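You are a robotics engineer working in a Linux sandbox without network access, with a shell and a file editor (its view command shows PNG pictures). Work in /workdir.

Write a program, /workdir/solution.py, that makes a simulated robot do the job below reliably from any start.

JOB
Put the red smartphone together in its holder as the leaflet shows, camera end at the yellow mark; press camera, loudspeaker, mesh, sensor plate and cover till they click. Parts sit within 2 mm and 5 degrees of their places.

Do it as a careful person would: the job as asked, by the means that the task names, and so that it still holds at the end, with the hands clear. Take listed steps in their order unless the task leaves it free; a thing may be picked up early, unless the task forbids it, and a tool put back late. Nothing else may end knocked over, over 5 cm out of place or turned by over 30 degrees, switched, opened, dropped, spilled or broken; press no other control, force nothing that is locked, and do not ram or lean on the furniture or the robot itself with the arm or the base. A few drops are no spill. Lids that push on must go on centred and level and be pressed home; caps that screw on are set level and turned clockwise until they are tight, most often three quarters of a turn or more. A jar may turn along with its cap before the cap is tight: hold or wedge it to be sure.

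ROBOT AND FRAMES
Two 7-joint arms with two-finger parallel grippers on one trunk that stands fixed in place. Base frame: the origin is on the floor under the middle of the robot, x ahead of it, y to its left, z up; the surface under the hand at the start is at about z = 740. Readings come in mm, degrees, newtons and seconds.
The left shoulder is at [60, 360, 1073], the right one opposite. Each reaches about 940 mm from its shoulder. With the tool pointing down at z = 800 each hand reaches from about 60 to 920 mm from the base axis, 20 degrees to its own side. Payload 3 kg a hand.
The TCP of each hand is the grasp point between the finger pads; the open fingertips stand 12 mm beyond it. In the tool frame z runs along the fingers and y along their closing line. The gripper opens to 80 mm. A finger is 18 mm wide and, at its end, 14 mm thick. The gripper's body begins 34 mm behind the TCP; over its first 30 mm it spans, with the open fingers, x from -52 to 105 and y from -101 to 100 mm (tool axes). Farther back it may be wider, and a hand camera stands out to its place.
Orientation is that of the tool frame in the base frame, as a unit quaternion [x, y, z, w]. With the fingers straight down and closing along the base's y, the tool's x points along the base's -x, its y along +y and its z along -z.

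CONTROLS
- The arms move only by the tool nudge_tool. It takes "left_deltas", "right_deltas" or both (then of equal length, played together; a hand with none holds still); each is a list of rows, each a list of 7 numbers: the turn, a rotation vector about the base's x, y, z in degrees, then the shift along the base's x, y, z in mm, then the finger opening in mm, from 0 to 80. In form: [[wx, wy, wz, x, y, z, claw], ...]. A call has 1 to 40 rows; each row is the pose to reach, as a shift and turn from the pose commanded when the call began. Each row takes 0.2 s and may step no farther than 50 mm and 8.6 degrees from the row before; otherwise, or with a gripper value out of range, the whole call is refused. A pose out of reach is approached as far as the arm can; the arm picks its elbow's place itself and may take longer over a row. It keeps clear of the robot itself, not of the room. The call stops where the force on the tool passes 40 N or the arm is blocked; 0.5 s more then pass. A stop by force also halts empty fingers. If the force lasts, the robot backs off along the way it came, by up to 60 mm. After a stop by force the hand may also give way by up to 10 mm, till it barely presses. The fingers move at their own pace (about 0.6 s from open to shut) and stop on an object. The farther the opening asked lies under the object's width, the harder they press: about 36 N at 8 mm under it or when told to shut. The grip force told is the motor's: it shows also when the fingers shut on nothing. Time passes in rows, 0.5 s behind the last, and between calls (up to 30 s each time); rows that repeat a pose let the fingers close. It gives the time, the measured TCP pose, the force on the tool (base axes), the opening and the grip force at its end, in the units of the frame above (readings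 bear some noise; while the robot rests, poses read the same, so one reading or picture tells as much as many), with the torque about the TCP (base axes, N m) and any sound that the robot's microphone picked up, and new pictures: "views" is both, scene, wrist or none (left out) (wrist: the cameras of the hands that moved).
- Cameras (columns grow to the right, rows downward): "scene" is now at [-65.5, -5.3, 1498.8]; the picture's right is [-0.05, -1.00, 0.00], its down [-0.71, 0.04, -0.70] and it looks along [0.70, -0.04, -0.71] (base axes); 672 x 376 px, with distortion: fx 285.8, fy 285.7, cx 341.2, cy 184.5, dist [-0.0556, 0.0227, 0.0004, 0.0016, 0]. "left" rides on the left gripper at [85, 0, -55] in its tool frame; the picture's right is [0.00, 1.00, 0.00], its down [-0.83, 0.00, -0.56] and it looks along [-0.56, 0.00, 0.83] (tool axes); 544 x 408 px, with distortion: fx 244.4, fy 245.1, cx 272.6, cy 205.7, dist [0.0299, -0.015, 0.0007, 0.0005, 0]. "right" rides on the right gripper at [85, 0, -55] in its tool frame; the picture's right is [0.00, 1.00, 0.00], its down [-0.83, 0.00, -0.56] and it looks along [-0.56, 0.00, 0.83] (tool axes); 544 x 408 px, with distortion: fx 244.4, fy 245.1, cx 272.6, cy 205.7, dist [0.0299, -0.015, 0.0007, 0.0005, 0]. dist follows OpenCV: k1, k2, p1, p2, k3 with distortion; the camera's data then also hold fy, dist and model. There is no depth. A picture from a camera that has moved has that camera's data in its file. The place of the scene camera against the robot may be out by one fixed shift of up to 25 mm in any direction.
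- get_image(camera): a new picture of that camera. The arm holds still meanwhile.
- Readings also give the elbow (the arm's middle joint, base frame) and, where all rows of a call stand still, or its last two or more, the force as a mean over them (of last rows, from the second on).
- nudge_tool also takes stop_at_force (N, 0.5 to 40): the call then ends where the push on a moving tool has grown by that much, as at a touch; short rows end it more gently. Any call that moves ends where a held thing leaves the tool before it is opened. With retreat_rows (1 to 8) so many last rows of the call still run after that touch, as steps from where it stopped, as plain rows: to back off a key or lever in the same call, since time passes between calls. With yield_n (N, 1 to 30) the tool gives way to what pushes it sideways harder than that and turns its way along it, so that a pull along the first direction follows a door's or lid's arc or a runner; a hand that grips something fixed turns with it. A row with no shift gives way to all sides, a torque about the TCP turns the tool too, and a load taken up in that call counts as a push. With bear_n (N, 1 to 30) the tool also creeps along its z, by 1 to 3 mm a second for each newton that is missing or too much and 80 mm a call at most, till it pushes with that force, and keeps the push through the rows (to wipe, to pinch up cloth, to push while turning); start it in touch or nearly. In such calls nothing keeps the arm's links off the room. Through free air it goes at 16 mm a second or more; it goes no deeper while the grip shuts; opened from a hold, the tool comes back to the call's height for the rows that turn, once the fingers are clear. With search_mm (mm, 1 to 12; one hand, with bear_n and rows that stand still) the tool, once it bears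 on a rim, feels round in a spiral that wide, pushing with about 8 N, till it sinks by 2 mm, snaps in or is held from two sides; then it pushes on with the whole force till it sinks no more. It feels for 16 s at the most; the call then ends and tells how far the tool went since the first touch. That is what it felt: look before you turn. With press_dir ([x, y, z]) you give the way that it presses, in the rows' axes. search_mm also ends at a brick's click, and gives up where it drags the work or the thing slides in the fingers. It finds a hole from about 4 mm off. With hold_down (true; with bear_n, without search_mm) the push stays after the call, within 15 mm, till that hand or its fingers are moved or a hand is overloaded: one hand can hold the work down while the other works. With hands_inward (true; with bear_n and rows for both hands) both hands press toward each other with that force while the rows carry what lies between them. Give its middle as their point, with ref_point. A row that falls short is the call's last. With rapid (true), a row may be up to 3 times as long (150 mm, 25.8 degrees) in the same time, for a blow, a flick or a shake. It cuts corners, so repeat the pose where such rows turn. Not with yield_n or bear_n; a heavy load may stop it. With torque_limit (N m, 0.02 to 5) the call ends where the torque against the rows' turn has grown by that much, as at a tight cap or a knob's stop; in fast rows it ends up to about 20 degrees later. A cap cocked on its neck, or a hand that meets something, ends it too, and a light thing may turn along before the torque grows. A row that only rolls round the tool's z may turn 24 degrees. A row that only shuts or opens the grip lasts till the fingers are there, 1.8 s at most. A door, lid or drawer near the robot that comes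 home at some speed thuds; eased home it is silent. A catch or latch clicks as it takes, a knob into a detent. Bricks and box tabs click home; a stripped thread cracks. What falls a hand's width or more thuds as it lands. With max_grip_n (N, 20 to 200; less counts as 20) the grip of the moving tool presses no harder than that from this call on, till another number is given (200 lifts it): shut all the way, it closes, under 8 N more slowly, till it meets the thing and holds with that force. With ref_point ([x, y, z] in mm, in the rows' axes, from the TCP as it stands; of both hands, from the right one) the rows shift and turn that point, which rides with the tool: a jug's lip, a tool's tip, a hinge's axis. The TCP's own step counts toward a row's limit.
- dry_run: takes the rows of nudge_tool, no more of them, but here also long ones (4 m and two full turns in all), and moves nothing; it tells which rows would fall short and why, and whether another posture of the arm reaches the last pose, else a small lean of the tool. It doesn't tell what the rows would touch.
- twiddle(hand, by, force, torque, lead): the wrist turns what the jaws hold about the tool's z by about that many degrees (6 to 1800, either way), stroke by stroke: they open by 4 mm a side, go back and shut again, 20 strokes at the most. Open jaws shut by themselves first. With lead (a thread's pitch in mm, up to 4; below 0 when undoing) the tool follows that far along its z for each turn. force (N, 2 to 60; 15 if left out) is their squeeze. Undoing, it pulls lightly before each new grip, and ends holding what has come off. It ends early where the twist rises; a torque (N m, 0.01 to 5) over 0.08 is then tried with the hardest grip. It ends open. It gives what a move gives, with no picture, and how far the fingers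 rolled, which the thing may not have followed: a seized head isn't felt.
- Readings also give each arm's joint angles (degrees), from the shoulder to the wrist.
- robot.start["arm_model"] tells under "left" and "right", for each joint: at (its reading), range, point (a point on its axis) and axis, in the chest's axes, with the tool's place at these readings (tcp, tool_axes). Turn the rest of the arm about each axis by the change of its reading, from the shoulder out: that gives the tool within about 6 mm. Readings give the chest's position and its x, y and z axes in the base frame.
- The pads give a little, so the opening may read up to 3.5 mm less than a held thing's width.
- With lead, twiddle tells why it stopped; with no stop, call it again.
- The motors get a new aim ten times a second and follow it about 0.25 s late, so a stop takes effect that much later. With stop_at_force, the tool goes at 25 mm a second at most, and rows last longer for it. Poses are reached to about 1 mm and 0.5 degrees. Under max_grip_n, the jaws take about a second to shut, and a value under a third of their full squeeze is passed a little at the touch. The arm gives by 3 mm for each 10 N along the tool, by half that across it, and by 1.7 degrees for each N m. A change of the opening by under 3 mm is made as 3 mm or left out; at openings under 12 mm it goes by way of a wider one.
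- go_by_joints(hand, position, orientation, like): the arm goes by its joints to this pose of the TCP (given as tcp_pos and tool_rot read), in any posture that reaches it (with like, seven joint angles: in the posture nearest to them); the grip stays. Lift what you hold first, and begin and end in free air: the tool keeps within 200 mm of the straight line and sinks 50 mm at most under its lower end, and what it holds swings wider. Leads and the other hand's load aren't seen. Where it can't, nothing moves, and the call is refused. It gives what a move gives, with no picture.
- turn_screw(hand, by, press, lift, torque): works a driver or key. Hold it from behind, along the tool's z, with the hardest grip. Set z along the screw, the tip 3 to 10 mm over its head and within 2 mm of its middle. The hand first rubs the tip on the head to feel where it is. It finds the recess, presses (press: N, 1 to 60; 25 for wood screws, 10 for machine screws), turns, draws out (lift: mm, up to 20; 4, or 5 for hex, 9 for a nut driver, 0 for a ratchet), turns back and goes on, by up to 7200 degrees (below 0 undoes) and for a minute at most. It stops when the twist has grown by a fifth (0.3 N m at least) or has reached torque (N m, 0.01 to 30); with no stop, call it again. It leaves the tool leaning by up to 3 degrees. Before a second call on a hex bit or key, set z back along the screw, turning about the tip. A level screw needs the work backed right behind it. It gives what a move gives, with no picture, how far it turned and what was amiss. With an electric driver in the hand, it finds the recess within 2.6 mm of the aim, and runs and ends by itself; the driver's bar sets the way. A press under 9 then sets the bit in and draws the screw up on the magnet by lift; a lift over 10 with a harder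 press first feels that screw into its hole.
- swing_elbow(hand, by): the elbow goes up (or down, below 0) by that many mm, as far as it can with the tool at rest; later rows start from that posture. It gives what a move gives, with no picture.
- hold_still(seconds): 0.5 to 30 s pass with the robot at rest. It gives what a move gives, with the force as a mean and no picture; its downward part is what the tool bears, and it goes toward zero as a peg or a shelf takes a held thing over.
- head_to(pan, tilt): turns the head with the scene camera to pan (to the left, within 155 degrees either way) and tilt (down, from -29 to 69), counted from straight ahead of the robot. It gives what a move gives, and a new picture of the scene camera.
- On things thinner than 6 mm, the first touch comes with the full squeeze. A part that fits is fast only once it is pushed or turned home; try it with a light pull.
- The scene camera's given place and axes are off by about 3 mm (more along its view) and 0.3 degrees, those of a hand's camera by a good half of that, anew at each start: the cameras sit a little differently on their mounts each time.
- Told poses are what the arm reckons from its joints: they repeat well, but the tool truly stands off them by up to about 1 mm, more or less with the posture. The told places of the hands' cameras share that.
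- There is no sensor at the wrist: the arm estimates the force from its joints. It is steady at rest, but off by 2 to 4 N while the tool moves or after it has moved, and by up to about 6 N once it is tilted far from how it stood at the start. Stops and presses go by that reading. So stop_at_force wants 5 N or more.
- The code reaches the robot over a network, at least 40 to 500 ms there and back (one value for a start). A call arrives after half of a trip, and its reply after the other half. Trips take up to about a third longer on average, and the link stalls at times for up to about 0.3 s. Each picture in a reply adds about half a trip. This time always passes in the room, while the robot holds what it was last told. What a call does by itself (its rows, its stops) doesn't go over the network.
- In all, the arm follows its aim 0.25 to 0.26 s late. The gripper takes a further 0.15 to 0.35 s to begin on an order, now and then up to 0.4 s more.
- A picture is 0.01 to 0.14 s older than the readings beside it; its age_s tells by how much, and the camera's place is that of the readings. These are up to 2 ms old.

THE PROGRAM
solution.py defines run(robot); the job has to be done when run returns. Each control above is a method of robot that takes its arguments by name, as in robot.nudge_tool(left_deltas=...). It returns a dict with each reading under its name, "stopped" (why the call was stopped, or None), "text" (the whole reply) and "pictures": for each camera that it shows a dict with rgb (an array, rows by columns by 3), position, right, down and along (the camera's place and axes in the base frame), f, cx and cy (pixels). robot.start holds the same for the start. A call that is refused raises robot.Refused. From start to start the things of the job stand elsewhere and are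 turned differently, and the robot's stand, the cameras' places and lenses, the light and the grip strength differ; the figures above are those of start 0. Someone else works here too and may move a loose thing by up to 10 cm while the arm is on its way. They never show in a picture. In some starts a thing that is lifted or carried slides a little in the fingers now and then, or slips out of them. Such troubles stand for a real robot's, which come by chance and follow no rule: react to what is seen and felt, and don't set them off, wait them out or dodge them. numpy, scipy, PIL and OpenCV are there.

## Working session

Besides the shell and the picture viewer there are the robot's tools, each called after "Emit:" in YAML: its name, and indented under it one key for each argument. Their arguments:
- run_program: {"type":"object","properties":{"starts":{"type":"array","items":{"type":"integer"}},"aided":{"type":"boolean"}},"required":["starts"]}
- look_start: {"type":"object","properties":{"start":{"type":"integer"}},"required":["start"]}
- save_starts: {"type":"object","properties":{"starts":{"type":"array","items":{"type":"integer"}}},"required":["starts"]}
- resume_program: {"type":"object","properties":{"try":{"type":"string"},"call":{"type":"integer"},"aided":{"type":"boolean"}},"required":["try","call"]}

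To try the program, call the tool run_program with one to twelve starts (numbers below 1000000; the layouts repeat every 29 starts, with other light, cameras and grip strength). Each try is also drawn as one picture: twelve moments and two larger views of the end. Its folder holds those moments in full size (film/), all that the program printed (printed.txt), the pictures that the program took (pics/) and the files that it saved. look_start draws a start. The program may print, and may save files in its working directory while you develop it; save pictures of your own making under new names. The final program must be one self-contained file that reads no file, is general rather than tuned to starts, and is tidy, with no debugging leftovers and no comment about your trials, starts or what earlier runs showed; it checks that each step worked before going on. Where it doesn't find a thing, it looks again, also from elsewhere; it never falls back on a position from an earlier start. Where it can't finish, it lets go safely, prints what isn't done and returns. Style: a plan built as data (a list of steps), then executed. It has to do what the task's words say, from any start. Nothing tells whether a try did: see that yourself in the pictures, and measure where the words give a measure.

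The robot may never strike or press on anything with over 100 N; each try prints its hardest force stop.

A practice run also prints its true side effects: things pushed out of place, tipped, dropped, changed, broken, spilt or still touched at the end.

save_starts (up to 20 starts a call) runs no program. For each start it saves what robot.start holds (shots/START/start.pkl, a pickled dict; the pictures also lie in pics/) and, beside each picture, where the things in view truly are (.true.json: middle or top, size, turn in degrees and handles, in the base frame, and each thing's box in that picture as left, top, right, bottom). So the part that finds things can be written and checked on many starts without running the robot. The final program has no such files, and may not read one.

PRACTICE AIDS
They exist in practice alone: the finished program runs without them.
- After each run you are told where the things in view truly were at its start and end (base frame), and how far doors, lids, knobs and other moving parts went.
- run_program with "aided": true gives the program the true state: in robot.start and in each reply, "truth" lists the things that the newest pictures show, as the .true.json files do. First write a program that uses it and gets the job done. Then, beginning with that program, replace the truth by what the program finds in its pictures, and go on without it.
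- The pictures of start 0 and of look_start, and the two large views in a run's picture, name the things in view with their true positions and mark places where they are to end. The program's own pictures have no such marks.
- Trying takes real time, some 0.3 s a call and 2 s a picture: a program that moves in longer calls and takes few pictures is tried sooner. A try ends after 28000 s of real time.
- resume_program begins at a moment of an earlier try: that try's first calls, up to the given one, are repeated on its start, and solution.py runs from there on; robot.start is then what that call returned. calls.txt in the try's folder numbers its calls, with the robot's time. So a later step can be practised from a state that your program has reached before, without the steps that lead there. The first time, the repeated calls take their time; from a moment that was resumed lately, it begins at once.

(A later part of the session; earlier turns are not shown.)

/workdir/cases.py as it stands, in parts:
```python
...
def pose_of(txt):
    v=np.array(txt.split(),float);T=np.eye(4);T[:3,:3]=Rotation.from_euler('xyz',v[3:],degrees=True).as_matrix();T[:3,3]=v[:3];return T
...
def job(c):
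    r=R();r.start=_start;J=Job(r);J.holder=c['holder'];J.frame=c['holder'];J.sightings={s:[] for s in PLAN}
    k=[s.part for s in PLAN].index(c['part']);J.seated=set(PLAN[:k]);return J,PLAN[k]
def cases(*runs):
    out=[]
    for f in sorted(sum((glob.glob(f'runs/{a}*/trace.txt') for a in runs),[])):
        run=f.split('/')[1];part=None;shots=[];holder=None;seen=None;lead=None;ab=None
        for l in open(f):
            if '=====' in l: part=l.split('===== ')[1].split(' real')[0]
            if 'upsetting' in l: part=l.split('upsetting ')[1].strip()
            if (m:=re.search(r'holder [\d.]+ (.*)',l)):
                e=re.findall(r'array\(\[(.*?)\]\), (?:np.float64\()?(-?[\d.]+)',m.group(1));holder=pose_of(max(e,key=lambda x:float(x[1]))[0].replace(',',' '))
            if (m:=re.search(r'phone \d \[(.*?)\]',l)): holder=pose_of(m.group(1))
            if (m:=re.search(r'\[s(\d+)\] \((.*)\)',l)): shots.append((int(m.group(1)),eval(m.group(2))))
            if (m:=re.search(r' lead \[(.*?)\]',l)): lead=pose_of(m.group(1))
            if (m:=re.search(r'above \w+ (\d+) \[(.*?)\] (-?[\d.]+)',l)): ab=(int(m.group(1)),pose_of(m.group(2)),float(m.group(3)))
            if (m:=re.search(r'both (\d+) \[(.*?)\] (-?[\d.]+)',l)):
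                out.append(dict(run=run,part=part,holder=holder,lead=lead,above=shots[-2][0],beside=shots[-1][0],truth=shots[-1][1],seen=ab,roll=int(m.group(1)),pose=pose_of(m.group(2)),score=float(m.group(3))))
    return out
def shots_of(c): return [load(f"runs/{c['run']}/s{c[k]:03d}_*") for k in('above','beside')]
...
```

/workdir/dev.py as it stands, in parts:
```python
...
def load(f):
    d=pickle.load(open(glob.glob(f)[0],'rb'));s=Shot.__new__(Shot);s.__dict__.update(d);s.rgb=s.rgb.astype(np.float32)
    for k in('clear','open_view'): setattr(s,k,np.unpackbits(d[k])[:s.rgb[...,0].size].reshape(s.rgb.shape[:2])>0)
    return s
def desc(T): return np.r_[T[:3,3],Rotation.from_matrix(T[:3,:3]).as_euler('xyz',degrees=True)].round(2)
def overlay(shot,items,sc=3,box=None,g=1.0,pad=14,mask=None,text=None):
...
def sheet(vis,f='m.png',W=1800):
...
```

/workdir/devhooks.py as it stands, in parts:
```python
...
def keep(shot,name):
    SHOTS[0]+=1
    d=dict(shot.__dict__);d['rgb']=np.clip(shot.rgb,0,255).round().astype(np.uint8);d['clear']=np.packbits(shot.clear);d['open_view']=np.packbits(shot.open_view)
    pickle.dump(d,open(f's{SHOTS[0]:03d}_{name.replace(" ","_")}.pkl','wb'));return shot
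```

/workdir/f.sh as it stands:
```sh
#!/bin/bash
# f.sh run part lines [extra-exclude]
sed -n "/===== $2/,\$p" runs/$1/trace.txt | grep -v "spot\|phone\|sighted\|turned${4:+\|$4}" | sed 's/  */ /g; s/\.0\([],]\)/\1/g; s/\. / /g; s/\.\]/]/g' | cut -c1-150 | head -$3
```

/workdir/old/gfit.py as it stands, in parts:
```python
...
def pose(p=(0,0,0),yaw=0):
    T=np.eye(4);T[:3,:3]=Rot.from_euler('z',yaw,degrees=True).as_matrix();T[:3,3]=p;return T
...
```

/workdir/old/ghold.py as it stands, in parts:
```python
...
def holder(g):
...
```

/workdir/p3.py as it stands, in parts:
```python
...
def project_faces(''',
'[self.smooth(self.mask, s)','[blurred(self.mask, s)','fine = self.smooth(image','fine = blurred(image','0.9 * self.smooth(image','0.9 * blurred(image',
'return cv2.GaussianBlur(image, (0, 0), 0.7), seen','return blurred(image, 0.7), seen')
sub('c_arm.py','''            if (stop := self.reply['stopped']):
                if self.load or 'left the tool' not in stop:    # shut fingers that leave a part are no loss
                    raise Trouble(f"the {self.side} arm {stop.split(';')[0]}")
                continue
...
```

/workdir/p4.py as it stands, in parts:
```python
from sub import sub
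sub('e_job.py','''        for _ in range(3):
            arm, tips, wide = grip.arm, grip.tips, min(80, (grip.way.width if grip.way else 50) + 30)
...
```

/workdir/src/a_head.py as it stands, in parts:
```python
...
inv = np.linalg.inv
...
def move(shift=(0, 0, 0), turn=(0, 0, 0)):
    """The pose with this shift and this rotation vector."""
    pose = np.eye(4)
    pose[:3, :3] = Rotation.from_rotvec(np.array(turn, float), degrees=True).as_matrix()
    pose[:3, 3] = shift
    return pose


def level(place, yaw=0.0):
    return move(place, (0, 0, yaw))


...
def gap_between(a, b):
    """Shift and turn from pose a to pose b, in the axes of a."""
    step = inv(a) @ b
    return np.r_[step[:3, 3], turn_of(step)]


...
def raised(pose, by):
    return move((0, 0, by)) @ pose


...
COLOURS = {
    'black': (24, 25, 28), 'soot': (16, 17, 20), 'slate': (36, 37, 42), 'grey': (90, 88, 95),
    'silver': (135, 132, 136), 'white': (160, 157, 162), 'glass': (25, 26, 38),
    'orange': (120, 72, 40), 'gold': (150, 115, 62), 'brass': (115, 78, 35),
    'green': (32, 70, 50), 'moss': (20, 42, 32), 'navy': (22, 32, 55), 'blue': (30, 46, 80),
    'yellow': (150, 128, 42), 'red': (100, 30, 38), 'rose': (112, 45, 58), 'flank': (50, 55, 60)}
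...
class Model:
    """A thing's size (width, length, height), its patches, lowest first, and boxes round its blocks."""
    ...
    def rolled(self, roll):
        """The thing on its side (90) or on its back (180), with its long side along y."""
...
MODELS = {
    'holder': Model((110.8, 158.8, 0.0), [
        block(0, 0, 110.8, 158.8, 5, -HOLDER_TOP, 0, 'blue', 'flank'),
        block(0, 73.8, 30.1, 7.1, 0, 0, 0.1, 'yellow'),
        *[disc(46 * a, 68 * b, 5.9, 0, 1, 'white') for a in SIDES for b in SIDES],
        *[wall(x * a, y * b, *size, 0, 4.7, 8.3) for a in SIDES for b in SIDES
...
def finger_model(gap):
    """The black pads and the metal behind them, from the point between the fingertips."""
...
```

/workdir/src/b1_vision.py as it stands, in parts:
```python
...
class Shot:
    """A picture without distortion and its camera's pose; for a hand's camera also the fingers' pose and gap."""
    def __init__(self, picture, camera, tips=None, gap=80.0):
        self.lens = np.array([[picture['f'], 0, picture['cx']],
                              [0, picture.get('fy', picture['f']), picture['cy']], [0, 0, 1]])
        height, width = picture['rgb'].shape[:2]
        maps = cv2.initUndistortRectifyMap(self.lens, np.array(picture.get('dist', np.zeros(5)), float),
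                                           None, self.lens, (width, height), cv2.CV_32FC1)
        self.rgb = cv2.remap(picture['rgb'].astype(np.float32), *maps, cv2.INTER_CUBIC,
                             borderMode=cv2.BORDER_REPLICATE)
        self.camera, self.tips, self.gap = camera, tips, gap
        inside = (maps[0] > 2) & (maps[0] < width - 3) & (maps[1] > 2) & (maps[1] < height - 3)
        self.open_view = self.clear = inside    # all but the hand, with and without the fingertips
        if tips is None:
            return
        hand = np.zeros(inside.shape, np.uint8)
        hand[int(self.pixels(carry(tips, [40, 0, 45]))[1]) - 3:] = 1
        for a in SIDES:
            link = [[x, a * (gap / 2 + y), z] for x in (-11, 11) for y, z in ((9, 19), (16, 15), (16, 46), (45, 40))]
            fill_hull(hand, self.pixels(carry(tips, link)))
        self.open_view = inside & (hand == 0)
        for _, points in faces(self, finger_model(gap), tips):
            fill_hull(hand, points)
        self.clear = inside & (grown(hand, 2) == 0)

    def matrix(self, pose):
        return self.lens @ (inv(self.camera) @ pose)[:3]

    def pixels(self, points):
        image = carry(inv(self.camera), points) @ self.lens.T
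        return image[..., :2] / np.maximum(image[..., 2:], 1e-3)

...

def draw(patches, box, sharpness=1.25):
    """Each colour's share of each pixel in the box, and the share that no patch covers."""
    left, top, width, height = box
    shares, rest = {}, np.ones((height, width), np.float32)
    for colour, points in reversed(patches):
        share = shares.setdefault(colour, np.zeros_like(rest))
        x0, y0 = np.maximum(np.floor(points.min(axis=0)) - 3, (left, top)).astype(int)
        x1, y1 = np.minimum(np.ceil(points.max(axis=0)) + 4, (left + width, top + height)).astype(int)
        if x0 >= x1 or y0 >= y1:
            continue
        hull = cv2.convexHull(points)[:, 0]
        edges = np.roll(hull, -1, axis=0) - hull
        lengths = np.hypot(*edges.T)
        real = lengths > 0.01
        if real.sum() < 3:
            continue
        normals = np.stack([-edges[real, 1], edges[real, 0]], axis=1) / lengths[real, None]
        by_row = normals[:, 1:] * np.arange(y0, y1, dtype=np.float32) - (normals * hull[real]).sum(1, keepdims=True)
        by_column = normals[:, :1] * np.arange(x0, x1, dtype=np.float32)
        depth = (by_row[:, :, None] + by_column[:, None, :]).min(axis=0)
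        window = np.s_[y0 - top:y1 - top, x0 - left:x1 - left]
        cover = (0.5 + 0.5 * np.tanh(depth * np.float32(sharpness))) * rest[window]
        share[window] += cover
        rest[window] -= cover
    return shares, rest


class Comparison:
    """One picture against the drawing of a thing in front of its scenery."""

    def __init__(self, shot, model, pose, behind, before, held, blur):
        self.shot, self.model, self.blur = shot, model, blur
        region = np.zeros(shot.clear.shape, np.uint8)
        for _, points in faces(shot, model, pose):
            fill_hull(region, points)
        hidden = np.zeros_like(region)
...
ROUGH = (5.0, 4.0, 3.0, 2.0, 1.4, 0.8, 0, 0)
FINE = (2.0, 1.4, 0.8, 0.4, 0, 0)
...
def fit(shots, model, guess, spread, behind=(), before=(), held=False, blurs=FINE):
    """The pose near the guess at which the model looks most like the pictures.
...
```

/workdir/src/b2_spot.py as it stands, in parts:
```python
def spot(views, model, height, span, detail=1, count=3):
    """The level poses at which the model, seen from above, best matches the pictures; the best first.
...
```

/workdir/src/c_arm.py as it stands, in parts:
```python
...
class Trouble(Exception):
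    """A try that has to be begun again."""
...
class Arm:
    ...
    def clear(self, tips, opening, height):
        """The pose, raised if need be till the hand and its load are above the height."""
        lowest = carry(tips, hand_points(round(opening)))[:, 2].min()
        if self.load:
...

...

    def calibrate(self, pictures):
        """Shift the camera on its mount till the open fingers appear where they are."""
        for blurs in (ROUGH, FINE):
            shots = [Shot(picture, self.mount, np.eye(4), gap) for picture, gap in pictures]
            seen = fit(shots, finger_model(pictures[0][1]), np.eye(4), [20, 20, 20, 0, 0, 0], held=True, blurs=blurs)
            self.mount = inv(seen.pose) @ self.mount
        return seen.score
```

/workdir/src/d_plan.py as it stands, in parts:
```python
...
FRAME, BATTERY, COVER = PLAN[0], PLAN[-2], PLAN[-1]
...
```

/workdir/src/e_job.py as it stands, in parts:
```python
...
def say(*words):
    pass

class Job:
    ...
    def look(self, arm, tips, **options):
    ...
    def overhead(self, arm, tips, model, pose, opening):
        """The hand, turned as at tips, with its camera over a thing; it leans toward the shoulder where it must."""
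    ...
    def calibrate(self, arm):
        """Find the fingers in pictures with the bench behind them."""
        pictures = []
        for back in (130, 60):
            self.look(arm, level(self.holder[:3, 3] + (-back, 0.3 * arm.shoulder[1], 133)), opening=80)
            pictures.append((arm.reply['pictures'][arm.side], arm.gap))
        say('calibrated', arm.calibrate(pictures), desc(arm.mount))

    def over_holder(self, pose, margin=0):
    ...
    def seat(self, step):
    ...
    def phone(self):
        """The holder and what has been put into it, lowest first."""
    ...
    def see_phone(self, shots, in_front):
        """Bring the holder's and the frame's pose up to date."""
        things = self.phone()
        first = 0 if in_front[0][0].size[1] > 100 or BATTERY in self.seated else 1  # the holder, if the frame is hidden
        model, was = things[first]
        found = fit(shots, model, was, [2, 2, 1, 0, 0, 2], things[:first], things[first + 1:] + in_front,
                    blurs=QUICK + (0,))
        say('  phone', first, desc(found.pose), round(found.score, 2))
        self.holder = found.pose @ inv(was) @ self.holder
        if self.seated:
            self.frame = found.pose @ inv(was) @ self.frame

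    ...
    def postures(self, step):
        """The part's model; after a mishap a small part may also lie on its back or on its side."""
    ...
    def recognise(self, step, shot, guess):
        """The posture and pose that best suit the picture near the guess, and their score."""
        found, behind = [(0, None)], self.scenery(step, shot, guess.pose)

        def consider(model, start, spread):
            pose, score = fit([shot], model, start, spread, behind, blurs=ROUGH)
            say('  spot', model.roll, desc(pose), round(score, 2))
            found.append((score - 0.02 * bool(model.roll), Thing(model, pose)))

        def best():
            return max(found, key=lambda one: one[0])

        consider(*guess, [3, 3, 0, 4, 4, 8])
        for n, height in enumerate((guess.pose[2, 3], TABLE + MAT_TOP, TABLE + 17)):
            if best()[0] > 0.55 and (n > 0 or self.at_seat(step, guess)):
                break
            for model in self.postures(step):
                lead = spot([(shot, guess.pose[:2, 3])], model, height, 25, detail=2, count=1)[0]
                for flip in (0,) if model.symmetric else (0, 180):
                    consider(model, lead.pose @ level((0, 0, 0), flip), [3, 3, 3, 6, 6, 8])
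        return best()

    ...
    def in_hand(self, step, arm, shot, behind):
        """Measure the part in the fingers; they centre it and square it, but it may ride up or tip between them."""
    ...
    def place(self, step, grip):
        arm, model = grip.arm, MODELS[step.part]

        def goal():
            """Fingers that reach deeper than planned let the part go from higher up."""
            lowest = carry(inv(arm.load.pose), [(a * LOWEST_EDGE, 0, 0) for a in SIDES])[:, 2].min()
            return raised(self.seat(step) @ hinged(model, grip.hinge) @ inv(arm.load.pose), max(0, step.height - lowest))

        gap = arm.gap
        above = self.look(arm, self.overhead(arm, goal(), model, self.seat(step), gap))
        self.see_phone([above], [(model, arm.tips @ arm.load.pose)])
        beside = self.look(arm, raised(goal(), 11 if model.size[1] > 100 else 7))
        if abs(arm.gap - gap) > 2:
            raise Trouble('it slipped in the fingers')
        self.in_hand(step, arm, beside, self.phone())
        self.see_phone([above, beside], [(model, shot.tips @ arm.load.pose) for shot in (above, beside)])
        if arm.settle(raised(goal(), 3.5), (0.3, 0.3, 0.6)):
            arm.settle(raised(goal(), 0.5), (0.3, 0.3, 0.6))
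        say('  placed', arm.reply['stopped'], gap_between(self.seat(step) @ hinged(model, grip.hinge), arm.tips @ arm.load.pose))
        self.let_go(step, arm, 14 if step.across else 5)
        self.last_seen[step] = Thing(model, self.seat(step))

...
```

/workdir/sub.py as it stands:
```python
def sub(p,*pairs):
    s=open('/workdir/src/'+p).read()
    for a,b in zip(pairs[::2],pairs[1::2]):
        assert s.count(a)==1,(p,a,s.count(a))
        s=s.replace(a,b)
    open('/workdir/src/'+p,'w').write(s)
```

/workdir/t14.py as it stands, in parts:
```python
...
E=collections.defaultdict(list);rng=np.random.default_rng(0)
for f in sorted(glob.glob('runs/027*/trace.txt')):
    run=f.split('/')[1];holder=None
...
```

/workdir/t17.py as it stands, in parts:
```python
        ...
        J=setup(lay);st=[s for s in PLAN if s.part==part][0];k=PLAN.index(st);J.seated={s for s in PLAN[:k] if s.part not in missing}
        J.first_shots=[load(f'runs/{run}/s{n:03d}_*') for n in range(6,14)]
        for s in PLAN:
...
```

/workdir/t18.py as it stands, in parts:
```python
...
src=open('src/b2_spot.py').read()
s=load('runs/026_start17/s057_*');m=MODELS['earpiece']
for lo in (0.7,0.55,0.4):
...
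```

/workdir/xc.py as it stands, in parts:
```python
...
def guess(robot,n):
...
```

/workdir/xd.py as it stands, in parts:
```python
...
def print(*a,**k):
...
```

View /workdir/m.png

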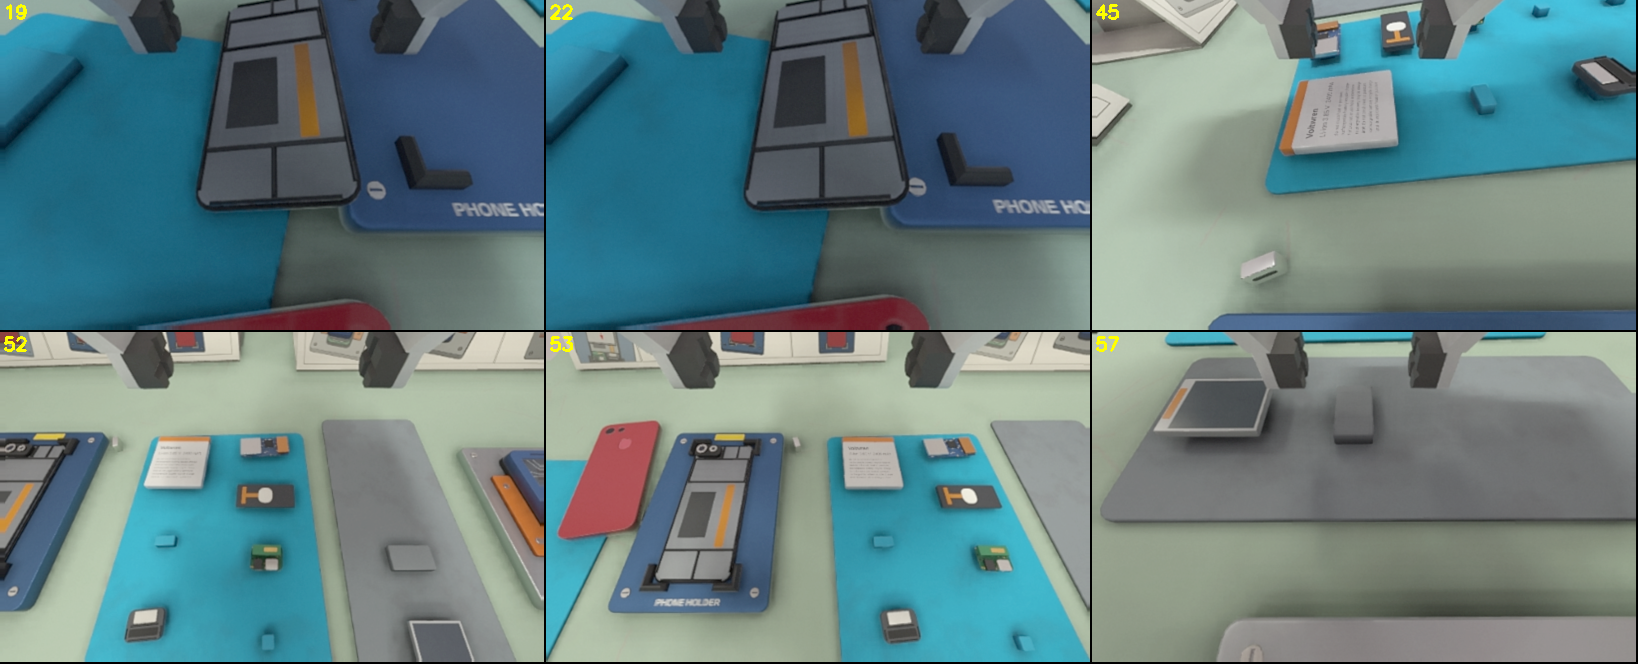

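```bash
cd /workdir && cat > t19.py <<'EOF'
from cases import *
import collections
E=collections.defaultdict(list)
for f in sorted(glob.glob('runs/027*/trace.txt')):
    run=f.split('/')[1];holder=None;L=open(f).read().split('\n');hist=[];shots=[]
    for i,l in enumerate(L):
        if '=====' in l: part=l.split('===== ')[1].split(' real')[0]
        if (m:=re.search(r'holder [\d.]+ (.*)',l)):
            e=re.findall(r'array\(\[(.*?)\]\), (?:np.float64\()?(-?[\d.]+)',m.group(1));hist.append(pose_of(max(e,key=lambda x:float(x[1]))[0].replace(',',' ')))
        if (m:=re.search(r'phone \d \[(.*?)\]',l)): hist.append(pose_of(m.group(1)))
        if (m:=re.search(r'\[s(\d+)\] \((.*)\)',l)): n,tr=int(m.group(1)),eval(m.group(2))
        if 'placed' in l:
            J,st=job(dict(part=part,holder=hist[-3]));M=MODELS[part];s=load(f'runs/{run}/s{n:03d}_*')
            T=level(np.array(tr[0])-(0,0,(M.top+M.foot)/2),tr[1])
            J.see_phone([s],[(M,T)]);d=gap_between(hist[-1],J.holder);d0=gap_between(hist[-1],hist[-3])
            E[part].append(np.r_[d[[0,1,2,5]],d0[[0,1,2,5]]])
for p,v in E.items():
    v=np.array(v);print(f'{p:13}',len(v),'beside only rms',np.sqrt((v[:,:4]**2).mean(0)),'max',np.abs(v[:,:4]).max(0),'prior rms',np.sqrt((v[:,4:]**2).mean(0)))
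EOF
python3 t19.py; cat > t20.py <<'EOF'
from dev import *
import time
s=load('runs/028_start71/s045_*');m=MODELS['earpiece']
for M in (m,m.rolled(180),m.rolled(90)):
    t=time.time();L=spot([(s,(777,-16))],M,743,60,detail=2,count=3);t=time.time()-t
    for l in L:
        f=fit([s],M,l.pose,[3,3,3,6,6,8],blurs=ROUGH);print(M.roll,desc(l.pose),round(l.score,2),desc(f.pose),round(f.score,2),round(t,1))
EOF
python3 t20.py
```

```text
frame         8 beside only rms [0.28 1.12 0.38 0.06] max [0.73 2.91 0.84 0.15] prior rms [1.03 1.45 0.36 0.29]
camera        8 beside only rms [0.21 0.16 0.1  0.09] max [0.37 0.32 0.22 0.14] prior rms [0.41 0.64 0.49 0.21]
earpiece      8 beside only rms [0.19 0.26 0.13 0.13] max [0.32 0.46 0.21 0.22] prior rms [0.51 0.55 0.22 0.18]
motor         8 beside only rms [0.31 0.19 0.17 0.07] max [0.73 0.34 0.35 0.15] prior rms [0.39 0.15 0.33 0.08]
loudspeaker   8 beside only rms [0.2  0.32 0.18 0.08] max [0.34 0.46 0.22 0.18] prior rms [0.48 0.3  0.59 0.05]
mesh          8 beside only rms [0.33 0.18 0.15 0.08] max [0.7  0.32 0.22 0.12] prior rms [0.45 0.4  0.19 0.16]
port board    8 beside only rms [0.3  0.27 0.21 0.07] max [0.47 0.46 0.38 0.14] prior rms [0.74 0.78 0.38 0.15]
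main board    8 beside only rms [0.13 0.17 0.17 0.18] max [0.21 0.34 0.26 0.27] prior rms [0.49 0.38 0.37 0.19]
sensor plate  8 beside only rms [0.16 0.18 0.21 0.21] max [0.3  0.4  0.39 0.39] prior rms [0.45 0.37 0.2  0.23]
battery       10 beside only rms [0.18 0.21 0.26 0.17] max [0.31 0.31 0.52 0.36] prior rms [0.23 0.53 0.54 0.3 ]
cover         11 beside only rms [0.12 0.12 0.16 0.05] max [0.28 0.2  0.32 0.1 ] prior rms [0.4  0.28 0.32 0.11]
0 [801.5 -46.5 743.    0.    0.   85. ] 0.03 [796.42 -35.48 755.1    4.76 -26.05  73.26] -0.5 0.2
0 [774. -46. 743.   0.   0.  95.] 0.03 [772.99 -36.16 754.15  -7.87 -22.36 101.9 ] -0.41 0.2
0 [787.5 -46.5 743.    0.    0.   85. ] 0.03 [784.24 -35.64 755.01   8.71 -23.51  71.85] -0.37 0.2
180 [768.5 -56.  743.    0.    0.   90. ] 0.27 [767.09 -42.21 759.71  11.78   7.71  85.  ] 0.22 0.2
180 [809.5 -56.5 743.    0.    0.   90. ] 0.21 [802.63 -43.03 757.38 -15.77  -4.21  93.13] 0.04 0.2
180 [818.   -1.5 743.    0.    0.  110. ] 0.19 [818.97  -0.42 740.89  -2.07 -23.96 113.75] -0.14 0.2
90 [813.5   1.5 743.    0.    0.  110. ] 0.51 [808.29   4.92 748.79  10.65 -13.88 102.3 ] 0.2 0.2
90 [809.5 -53.  743.    0.    0.    0. ] 0.21 [805.49 -42.89 754.93  -1.99 -13.98   4.71] -0.01 0.2
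90 [765.  -51.5 743.    0.    0.    0. ] 0.2 [766.08 -37.88 761.75  -7.5   -6.91  -2.01] 0.16 0.2
```

```bash
cd /workdir && cat > t21.py <<'EOF'
from cases import *
# close shots in which a part truly lies on its side
out=[]
for f in sorted(glob.glob('runs/02[3-9]*/trace.txt')):
    run=f.split('/')[1];last=None
    for l in open(f):
        if '=====' in l: part=l.split('===== ')[1].split(' real')[0]
        if (m:=re.search(r'\[s(\d+)\] \((.*)\)',l)):
            n,tr=int(m.group(1)),eval(m.group(2))
            if 70<tr[2]<110 and tr[0][2]<765:
                s=load(f'runs/{run}/s{n:03d}_*');p=s.pixels(np.array([tr[0]]))[0];d=np.linalg.norm(s.camera[:3,3]-tr[0])
                if 20<p[0]<524 and 20<p[1]<290 and d<135 and s.clear[int(p[1]),int(p[0])]: out.append((run,part,n,tr))
pickle.dump(out,open('side.pkl','wb'));vis=[]
for run,part,n,tr in out[:40]:
    s=load(f'runs/{run}/s{n:03d}_*');p=s.pixels(np.array([tr[0]]))[0].astype(int)
    vis.append(overlay(s,[],3,box=(max(0,p[0]-35),max(0,p[1]-35),p[0]+35,p[1]+35),text=f'{run[:3]}{run[9:]} {n} {part[:3]}'))
print(len(out));sheet(vis,W=1700)
EOF
python3 t21.py
```

```text
4
```

View /workdir/m.png

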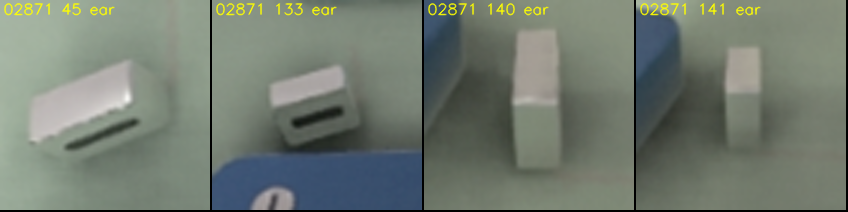

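```bash
cd /workdir && cat > t22.py <<'EOF'
from dev import *
m=MODELS['earpiece'];M=m.rolled(90)
top=Model(M.size,[[b[1]] for b in M.blocks],True)
for run,part,n,tr in pickle.load(open('side.pkl','rb')):
    s=load(f'runs/{run}/s{n:03d}_*')
    for name,K in (('box',M),('top',top),('back',m.rolled(180))):
        l=spot([(s,np.array(tr[0][:2])+(5,5))],K,743,25,detail=2,count=1)[0];f=fit([s],K,l.pose,[3,3,3,6,6,8],blurs=ROUGH);print(n,name,round(l.score,2),desc(f.pose),round(f.score,2))
print(tr)
EOF
python3 t22.py; grep -A8 "s133\|s140\|s141" runs/028_start71/trace.txt | grep -v "spot 0\|spot 180" | cut -c1-130 | head -30
```

```text
45 box 0.51 [808.29   4.92 748.79  10.65 -13.88 102.3 ] 0.2
45 top 0.54 [811.94   3.21 743.75   6.5  -10.06 105.31] 0.68
45 back 0.19 [818.97  -0.42 740.89  -2.07 -23.96 113.75] -0.14
133 box 0.69 [809.96   8.96 749.05   9.21  -7.96  99.63] 0.48
133 top 0.74 [815.79  -0.36 738.83   1.52  -0.7  107.9 ] 0.91
133 back 0.26 [815.25   2.03 745.56  -0.62 -22.97 108.93] 0.2
140 box 0.5 [818.43  -0.78 739.44  -3.02   0.65 108.7 ] 0.52
140 top 0.54 [811.18  -6.05 746.99  -4.07  11.38 107.82] 0.46
140 back 0.2 [832.73   3.53 731.18   2.17  15.19 136.93] -0.2
141 box 0.59 [817.03  -0.58 740.6   -1.9    0.02 108.65] 0.55
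141 top 0.64 [809.49  -5.57 745.82  -0.34  11.18 108.81] 0.71
141 back 0.27 [825.27   4.33 740.86  -6.64  -9.87 139.03] -0.13
([816.0, 0.0, 746.0], -46.0, 90, [740.0, 751.0])
#208    [s133] ([816.0, 0.0, 746.0], -46.0, 90, [740.0, 751.0])
#208   phone 1 [747.2   70.32 752.16   0.     0.   -90.04] 0.88
#208   spot 90 [799.11  65.17 749.17  -6.81   0.83  70.12] -4.0
#208   spot 90 [799.49  67.44 749.62  -7.51   0.58  90.58] -0.23
--
#219    [s140] ([816.0, 0.0, 746.0], -46.0, 90, [740.0, 751.0])
#219   spot 90 [815.21  -1.99 744.44   8.47   0.9  -70.42] 0.26
#219   spot 90 [818.17  -0.88 739.68  -2.92   0.55 108.75] 0.52
#219   spot 90 [818.41  -0.79 739.46  -3.04   0.66 108.71] 0.52
--
#220    [s141] ([816.0, 0.0, 746.0], -46.0, 90, [740.0, 751.0])
#220   phone 1 [748.76  70.69 751.75   0.     0.   -90.41] 0.59
#220   both 90 [817.91  -0.98 740.03  -2.69   1.3  108.82] 0.4 lift [0.06 0.3 ]
#220 lead [ 704.98 -250.64  750.      0.      0.     90.  ] 0
#221    [s142] ([816.0, 0.0, 746.0], -46.0, 90, [740.0, 751.0])
#221   spot 90 [ 692.54 -262.34  766.19    9.43   -0.72  178.11] 0.25
```

```bash
cd /workdir && cat > t22.py <<'EOF'
from dev import *
import dev
src=open('src/b1_vision.py').read();src=src[src.index('def draw('):src.index('class Comparison')]
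m=MODELS['earpiece']
def mir(M): return Model(M.size,[[('mirror' if c=='flank' else c,p) for c,p in b] for b in M.blocks],True)
COLOURS['mirror']=(0,0,0)
cs=pickle.load(open('side.pkl','rb'))+[('026_start17','e',n,([625,-29,742],)) for n in (56,57)]+[('028_start71','e',n,([707,-282,742],)) for n in (55,56,57)]
for k in (0.6,0.75,0.9):
  exec(src.replace("    return shares, rest",f"    return shares, rest + {k} * shares.pop('mirror', 0)"),dev.__dict__)
  for run,part,n,tr in cs:
    s=load(f'runs/{run}/s{n:03d}_*');o=[]
    for name,K in (('side',mir(m.rolled(90))),('back',mir(m.rolled(180)))):
        l=spot([(s,np.array(tr[0][:2])+(5,5))],K,743,25,detail=2,count=1)[0];f=fit([s],K,l.pose,[3,3,3,6,6,8],blurs=ROUGH);o+=[name,desc(f.pose).round(),round(f.score,2)]
    print(k,n,*o)
EOF
python3 t22.py
```

```text
0.6 45 side [812.   2. 747.  -1.   3. 107.] -0.11 back [819.   1. 741. -22. -24. 125.] -0.18
0.6 133 side [809.  12. 752.   5. -10. 104.] 0.42 back [816.   0. 744.  -2. -26. 111.] 0.61
0.6 140 side [811.  -1. 746.  -7. -12. 110.] 0.27 back [830.   4. 736. -33.  12. 131.] -0.11
0.6 141 side [811.  -4. 745.  -8.   8. 110.] 0.2 back [830.   5. 739. -18.   1. 139.] -0.23
0.6 56 side [627. -32. 752.   5. -14.  56.] 0.08 back [625. -29. 739.  -1.  -6.  88.] 0.92
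0.6 57 side [606.   5. 743.  23.  -3.  -6.] -4.62 back [605.   4. 743.  23.  -8.  -4.] -1.4
0.6 55 side [ 708. -283.  758.   12.    1.  176.] 0.25 back [ 707. -282.  754.  -11.  -10.    1.] 0.51
0.6 56 side [ 685. -246.  742.   28.    8.    5.] -18.45 back [ 685. -248.  743.   29.   13.    1.] -2.6
0.6 57 side [ 727. -239.  739.   36.  -20.   11.] -2.05 back [ 684. -239.  737.   38.    7.    6.] -7.13
0.75 45 side [808.   5. 751.  10. -11. 103.] 0.25 back [817.   2. 744. -14. -29. 125.] -0.04
0.75 133 side [810.  10. 750.   8.  -9. 100.] 0.48 back [817.  -1. 743.  -2. -27. 111.] 0.65
0.75 140 side [810.  -5. 748.  -6.   6. 108.] 0.24 back [831.   3. 734. -16.  13. 132.] -0.06
0.75 141 side [808.  -6. 747.  -5.  11. 109.] 0.3 back [825.   4. 741. -10.  -7. 138.] -0.04
0.75 56 side [627. -32. 751.   0. -13.  56.] 0.12 back [626. -29. 739.  -1.  -3.  87.] 0.93
0.75 57 side [606.   5. 743.  21.  -5.  -7.] -1.45 back [606.   4. 743.  20.  -4.  -1.] -0.7
0.75 55 side [ 709. -280.  756.    3.   -5.   -1.] 0.09 back [ 707. -282.  755.  -17.  -14.    2.] 0.54
0.75 56 side [ 685. -247.  743.   28.    7.    6.] -8.39 back [ 685. -249.  743.   28.   13.   -0.] -1.5
0.75 57 side [ 711. -247.  745.  -31.  -24.  156.] -0.8 back [ 688. -241.  737.   14.  -38.   82.] -2.27
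0.9 45 side [808.   5. 749.  10. -13. 103.] 0.35 back [820.  -0. 739.  -4. -28. 113.] 0.15
0.9 133 side [812.   6. 746.   9.  -5. 101.] 0.51 back [818.  -3. 740.  -2. -26. 112.] 0.65
0.9 140 side [810.  -8. 748.  -4.  17. 108.] 0.36 back [824.  -1. 741.  -3.  12. 120.] 0.07
0.9 141 side [807.  -8. 748.  -2.  17. 109.] 0.45 back [825.   4. 741.  -7.  -9. 138.] 0.08
0.9 56 side [629. -33. 753.  -9. -16.  57.] 0.12 back [626. -30. 739.  -2.  -0.  87.] 0.93
0.9 57 side [624. -18. 747.  10.  12. 168.] 0.18 back [607.   5. 742.  16.  -3.  -1.] -0.16
0.9 55 side [ 709. -281.  759.   -3.   -5.   -0.] 0.35 back [ 707. -281.  755.   -2.  -12.    0.] 0.43
0.9 56 side [ 685. -247.  744.   30.    8.   10.] -0.62 back [ 686. -251.  744.   22.   12.   -5.] -0.12
0.9 57 side [ 690. -267.  742.   -2.  -10.   26.] 0.08 back [ 690. -248.  741.    5.  -12.   90.] -0.65
```

```bash
cd /workdir && cat > p5.py <<'EOF'
from sub import sub
sub('e_job.py','''        gap = arm.gap
        above = self.look(arm, self.overhead(arm, goal(), model, self.seat(step), gap))
        self.see_phone([above], [(model, arm.tips @ arm.load.pose)])
        beside = self.look(arm, raised(goal(), 11 if model.size[1] > 100 else 7))
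        if abs(arm.gap - gap) > 2:
            raise Trouble('it slipped in the fingers')
        self.in_hand(step, arm, beside, self.phone())
        self.see_phone([above, beside], [(model, shot.tips @ arm.load.pose) for shot in (above, beside)])
''','''        gap = arm.gap
        shot = self.look(arm, raised(goal(), 11 if model.size[1] > 100 else 7))
        if abs(arm.gap - gap) > 2:
            raise Trouble('it slipped in the fingers')
        self.see_phone([shot], [(model, shot.tips @ arm.load.pose)])
        self.in_hand(step, arm, shot, self.phone())
        self.see_phone([shot], [(model, shot.tips @ arm.load.pose)])
''',
'''        first = 0 if in_front[0][0].size[1] > 100 or BATTERY in self.seated else 1  # the holder, if the frame is hidden
''','''        hidden = BATTERY in self.seated or any(model.size[1] > 100 for model, _ in in_front)
        first = int(FRAME in self.seated and not hidden)    # the frame where it can be seen, else the holder
''',
'''        """Find the fingers in pictures with the bench behind them."""
        pictures = []
        for back in (130, 60):
            self.look(arm, level(self.holder[:3, 3] + (-back, 0.3 * arm.shoulder[1], 133)), opening=80)
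            pictures.append((arm.reply['pictures'][arm.side], arm.gap))
        say('calibrated', arm.calibrate(pictures), desc(arm.mount))
''','''        """Set the hand camera right by its own fingers, then measure the holder with it."""
        shots = [self.look(arm, level(self.holder[:3, 3] + (-back, 0.3 * arm.shoulder[1], 133)), opening=80)
                 for back in (130, 60)]
        self.see_phone(arm.calibrate(shots), [])
''',
'''            for model in self.postures(step):
                lead = spot([(shot, guess.pose[:2, 3])], model, height, 25, detail=2, count=1)[0]
                for flip in (0,) if model.symmetric else (0, 180):
                    consider(model, lead.pose @ level((0, 0, 0), flip), [3, 3, 3, 6, 6, 8])
''','''            wide = n > 0 and step in self.upset and guess.model.small   # it may have bounced away
            for model in self.postures(step):
                leads = spot([(shot, guess.pose[:2, 3])], model, height, 60 if wide else 25, detail=2, count=1 + wide)
                for lead, flip in product(leads, (0,) if model.symmetric else (0, 180)):
                    consider(model, lead.pose @ level((0, 0, 0), flip), [3, 3, 3, 6, 6, 8])
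''')
sub('c_arm.py','''    def calibrate(self, pictures):
        """Shift the camera on its mount till the open fingers appear where they are."""
        for blurs in (ROUGH, FINE):
            shots = [Shot(picture, self.mount, np.eye(4), gap) for picture, gap in pictures]
            seen = fit(shots, finger_model(pictures[0][1]), np.eye(4), [20, 20, 20, 0, 0, 0], held=True, blurs=blurs)
            self.mount = inv(seen.pose) @ self.mount
        return seen.score
''','''    def calibrate(self, shots):
        """Shift the camera on its mount till the open fingers appear where they are; gives the shots set right."""
        for blurs in (ROUGH, FINE):
            own = [Shot(shot.picture, self.mount, np.eye(4), shot.gap) for shot in shots]
            seen = fit(own, finger_model(shots[0].gap), np.eye(4), [20, 20, 20, 0, 0, 0], held=True, blurs=blurs)
            self.mount = inv(seen.pose) @ self.mount
        return [Shot(shot.picture, shot.tips @ self.mount, shot.tips, shot.gap) for shot in shots]
''')
sub('b1_vision.py','self.camera, self.tips, self.gap = camera, tips, gap','self.picture, self.camera, self.tips, self.gap = picture, camera, tips, gap')
EOF
python3 p5.py; sed -i "s/d=dict(shot.__dict__);/d=dict(shot.__dict__);d.pop('picture',0);/" devhooks.py; ./f.sh 028_start71 battery 60 "lead\|change\|above" | grep -v "^#[0-9]* \[s[0-9]*\] ()" | awk 'NR>8' | uniq -f2 | head -36;  ./f.sh 028_start86 motor 40 "lead\|change\|above" | awk 'NR>8' | uniq -f2 | head -24
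```

```text
#453 held [ 0.1 0 -0.17 0.74 0 0 ] 0.43
#455 DROP at [773.7, 28.1, 794.1]
!! battery: the right arm stopped in row 0: the held thing left the tool; trying again
#459 [s249] ([783, -28, 746], -87, 6, [740, 751])
#461 both 0 [784.22 -29.62 742.68 0.54 -5.85 -86.6 ] 0.51 lift [2.62 0.26]
#463 at grip right [ 0 0 1.08 0 -5 180 ] 0 70 None False [-1.03 0.08 -3.22 0.08 -0.05 0.18]
!! battery: the fingers did not get down beside it; trying again
#467 [s252] ([783, -28, 746], -87, 6, [740, 751])
#468 both 0 [784.57 -29.47 743.49 0.12 -6.07 -86.66] 0.46 lift [2.72 0.06]
#470 at grip right [ -0 0.03 1.03 0 0 180 ] 0 70 None False [ 0.5 0.4 -2.22 -0.05 0.11 -0.46]
!! battery: the fingers did not get down beside it; trying again
#475 [s254] ([782, -28, 746], -87, 6, [740, 751])
#478 both 0 [782.92 -29.06 743.3 0.27 -5.94 -86.59] 0.44 lift [2.66 0.13]
#481 at grip right [ 0 -0 1.08 -0 5 -0 ] 0 70 None False [ 0.77 -0.59 -2.66 -0.16 0.14 0.33]
!! battery: the fingers did not get down beside it; trying again
#486 [s257] ([782, -28, 746], -87, 6, [740, 751])
#487 both 0 [782.62 -29.3 743.46 0.24 -6.08 -86.7 ] 0.48 lift [2.72 0.12]
#489 at grip right [ 11.08 0 0.3 0 0 180 ] 0 70 None False [-0.55 0.21 -2.66 0.16 -0 -0.09]
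!! battery: the fingers did not get down beside it; trying again
#493 [s259] ([782, -28, 746], -87, 6, [740, 751])
#494 both 0 [782.81 -29.02 743.26 0.05 -5.94 -86.62] 0.49 lift [2.66 0.02]
#496 at grip right [ 0 0 1.22 0 -10 180 ] 0 70 None True [ 0.51 0.14 -0.29 0.11 -0.34 0.05]
#497 gap 55.5
#498 aside [604.67 69.73 740.17 0 0 -89.99]
#505 [s261] ([604, 71, 743], -90, 0, [740, 746])
#506 both 0 [603.85 71 739.9 0.2 -0.14 -89.95] 0.46 lift [0.06 0.1 ]
#508 at grip left [ 0 0 2.5 0 0 90 ] 0 65 0 True [ 0.05 0.42 -0.3 0.11 -0 0.05]
#509 gap 50.4
#509 [s263] ([604, 70, 743], -90, 0, [740, 746])
#509 true-held [ 0.27 -0.58 0.4 ] tilt 0 exp 0.2
#509 held [-0.09 -0 0.33 0.62 0 0 ] 0.35
!! battery: the left arm stopped in row 11 (left hand): the held thing left the tool; trying again
#515 [s264] ([772, 70, 765], -91, 10, [757, 772])
#516 both 0 [767.75 67.92 750.9 3.54 5.04 85.28] 0.16 lift [2.26 1.72]
#517 [s266] ([772, 70, 765], -91, 10, [757, 772])
#82 held [-0.01 -0.06 0.37 0 -1.52 0 ] 0.73
#84 [s041] ([782, -9, 777], -46, 7, [773, 780])
#85 DROP at [742.6, 32, 782.4]
!! motor: the right arm stopped in row 0: the held thing left the tool; trying again
#90 [s042] ([776, 5, 745], 121, 152, [740, 750])
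#91 both 180 [773.58 7.05 745.77 -4.75 1.45 124.71] 0.66 lift [0.13 0.53]
#94 at grip right [ 2.88 0 2.11 0 20 180 ] 10 30 None False [ 1.78 0.32 -1.95 -0.06 0.14 -0.13]
!! motor: the fingers did not get down beside it; trying again
#97 [s044] ([776, 5, 745], 121, 152, [740, 750])
#98 both 180 [776.02 5.83 742.57 11.96 3.51 -55.99] 0.32 lift [0.32 1.32]
#99 [s046] ([776, 5, 745], 121, 152, [740, 750])
#110 both 180 [775.25 5.73 743.91 -1.86 6.59 121.2 ] 0.66 lift [0.6 0.21]
#112 at grip left [ 2.88 0 1.08 -0 -5 0 ] 10 21 None True [ 0.21 -0.3 -0.27 0.49 0.01 -0.25]
#113 gap 11.9
#114 aside [604.95 -73.18 740.14 0 0 -45.22]
#120 [s057] ([606, -75, 742], 131, 180, [740, 745])
#121 both 180 [606.05 -75.09 740.36 5.16 -12.37 -50.16] 0.48 lift [1.11 0.56]
#132 at grip left [0 0 0.3 0 0 0 ] 0 27 None True [-0 -0.51 -0.95 -0.26 0.01 0.45]
#133 gap 24.1
```

```bash
cd /workdir && cat > t23.py <<'EOF'
from cases import *
vis=[];acc=[]
for c in cases('027'):
    if c['part']!='battery' or c['pose'][2,3]>753 or c['score']<0.3: continue
    s=shots_of(c)[0];k=5;H=s.matrix(c['pose']@move((0,0,5.6)))[:,[0,1,3]]@np.array([[1/k,0,-32],[0,-1/k,34],[0,0,1]])
    im=cv2.warpPerspective(s.rgb,H,(64*k,68*k),flags=cv2.INTER_LINEAR|cv2.WARP_INVERSE_MAP);im=im/np.median(im[100:250,60:260],axis=(0,1))*160;acc.append(im);vis.append(np.clip(im,0,255).astype(np.uint8))
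A=np.median(acc,axis=0);vis=vis[:4]+[np.clip(A,0,255).astype(np.uint8)];sheet(vis,W=1700)
g=A.mean(2);print([(round(34-r/5,1),int(g[r,60:200].mean())) for r in range(30,310,4)])
print([(round(c/5-32,1),int(g[84:96,c-3:c+4].mean()),int(g[118:128,c-3:c+4].mean()),int(g[150:260,c-3:c+4].mean())) for c in range(35,290,10)])
EOF
python3 t23.py
```

```text
[(28.0, 106), (27.2, 99), (26.4, 95), (25.6, 94), (24.8, 93), (24.0, 92), (23.2, 92), (22.4, 102), (21.6, 140), (20.8, 158), (20.0, 158), (19.2, 160), (18.4, 160), (17.6, 160), (16.8, 160), (16.0, 159), (15.2, 149), (14.4, 133), (13.6, 133), (12.8, 138), (12.0, 157), (11.2, 163), (10.4, 163), (9.6, 163), (8.8, 155), (8.0, 148), (7.2, 146), (6.4, 148), (5.6, 163), (4.8, 166), (4.0, 166), (3.2, 166), (2.4, 166), (1.6, 161), (0.8, 150), (0.0, 157), (-0.8, 167), (-1.6, 162), (-2.4, 150), (-3.2, 156), (-4.0, 169), (-4.8, 167), (-5.6, 153), (-6.4, 157), (-7.2, 171), (-8.0, 169), (-8.8, 151), (-9.6, 154), (-10.4, 168), (-11.2, 169), (-12.0, 154), (-12.8, 154), (-13.6, 167), (-14.4, 168), (-15.2, 153), (-16.0, 149), (-16.8, 164), (-17.6, 167), (-18.4, 152), (-19.2, 149), (-20.0, 165), (-20.8, 168), (-21.6, 167), (-22.4, 166), (-23.2, 166), (-24.0, 166), (-24.8, 166), (-25.6, 166), (-26.4, 166), (-27.2, 174)]
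[(-25.0, 172, 174, 180), (-23.0, 175, 180, 186), (-21.0, 157, 173, 174), (-19.0, 155, 170, 174), (-17.0, 160, 167, 171), (-15.0, 148, 165, 167), (-13.0, 151, 163, 167), (-11.0, 158, 161, 163), (-9.0, 158, 159, 163), (-7.0, 157, 157, 164), (-5.0, 156, 155, 158), (-3.0, 156, 160, 157), (-1.0, 156, 159, 155), (1.0, 157, 159, 156), (3.0, 158, 156, 155), (5.0, 158, 158, 153), (7.0, 158, 155, 152), (9.0, 159, 155, 152), (11.0, 159, 156, 155), (13.0, 159, 160, 155), (15.0, 157, 160, 155), (17.0, 157, 155, 158), (19.0, 156, 156, 162), (21.0, 157, 158, 162), (23.0, 157, 158, 161), (25.0, 150, 148, 154)]
```

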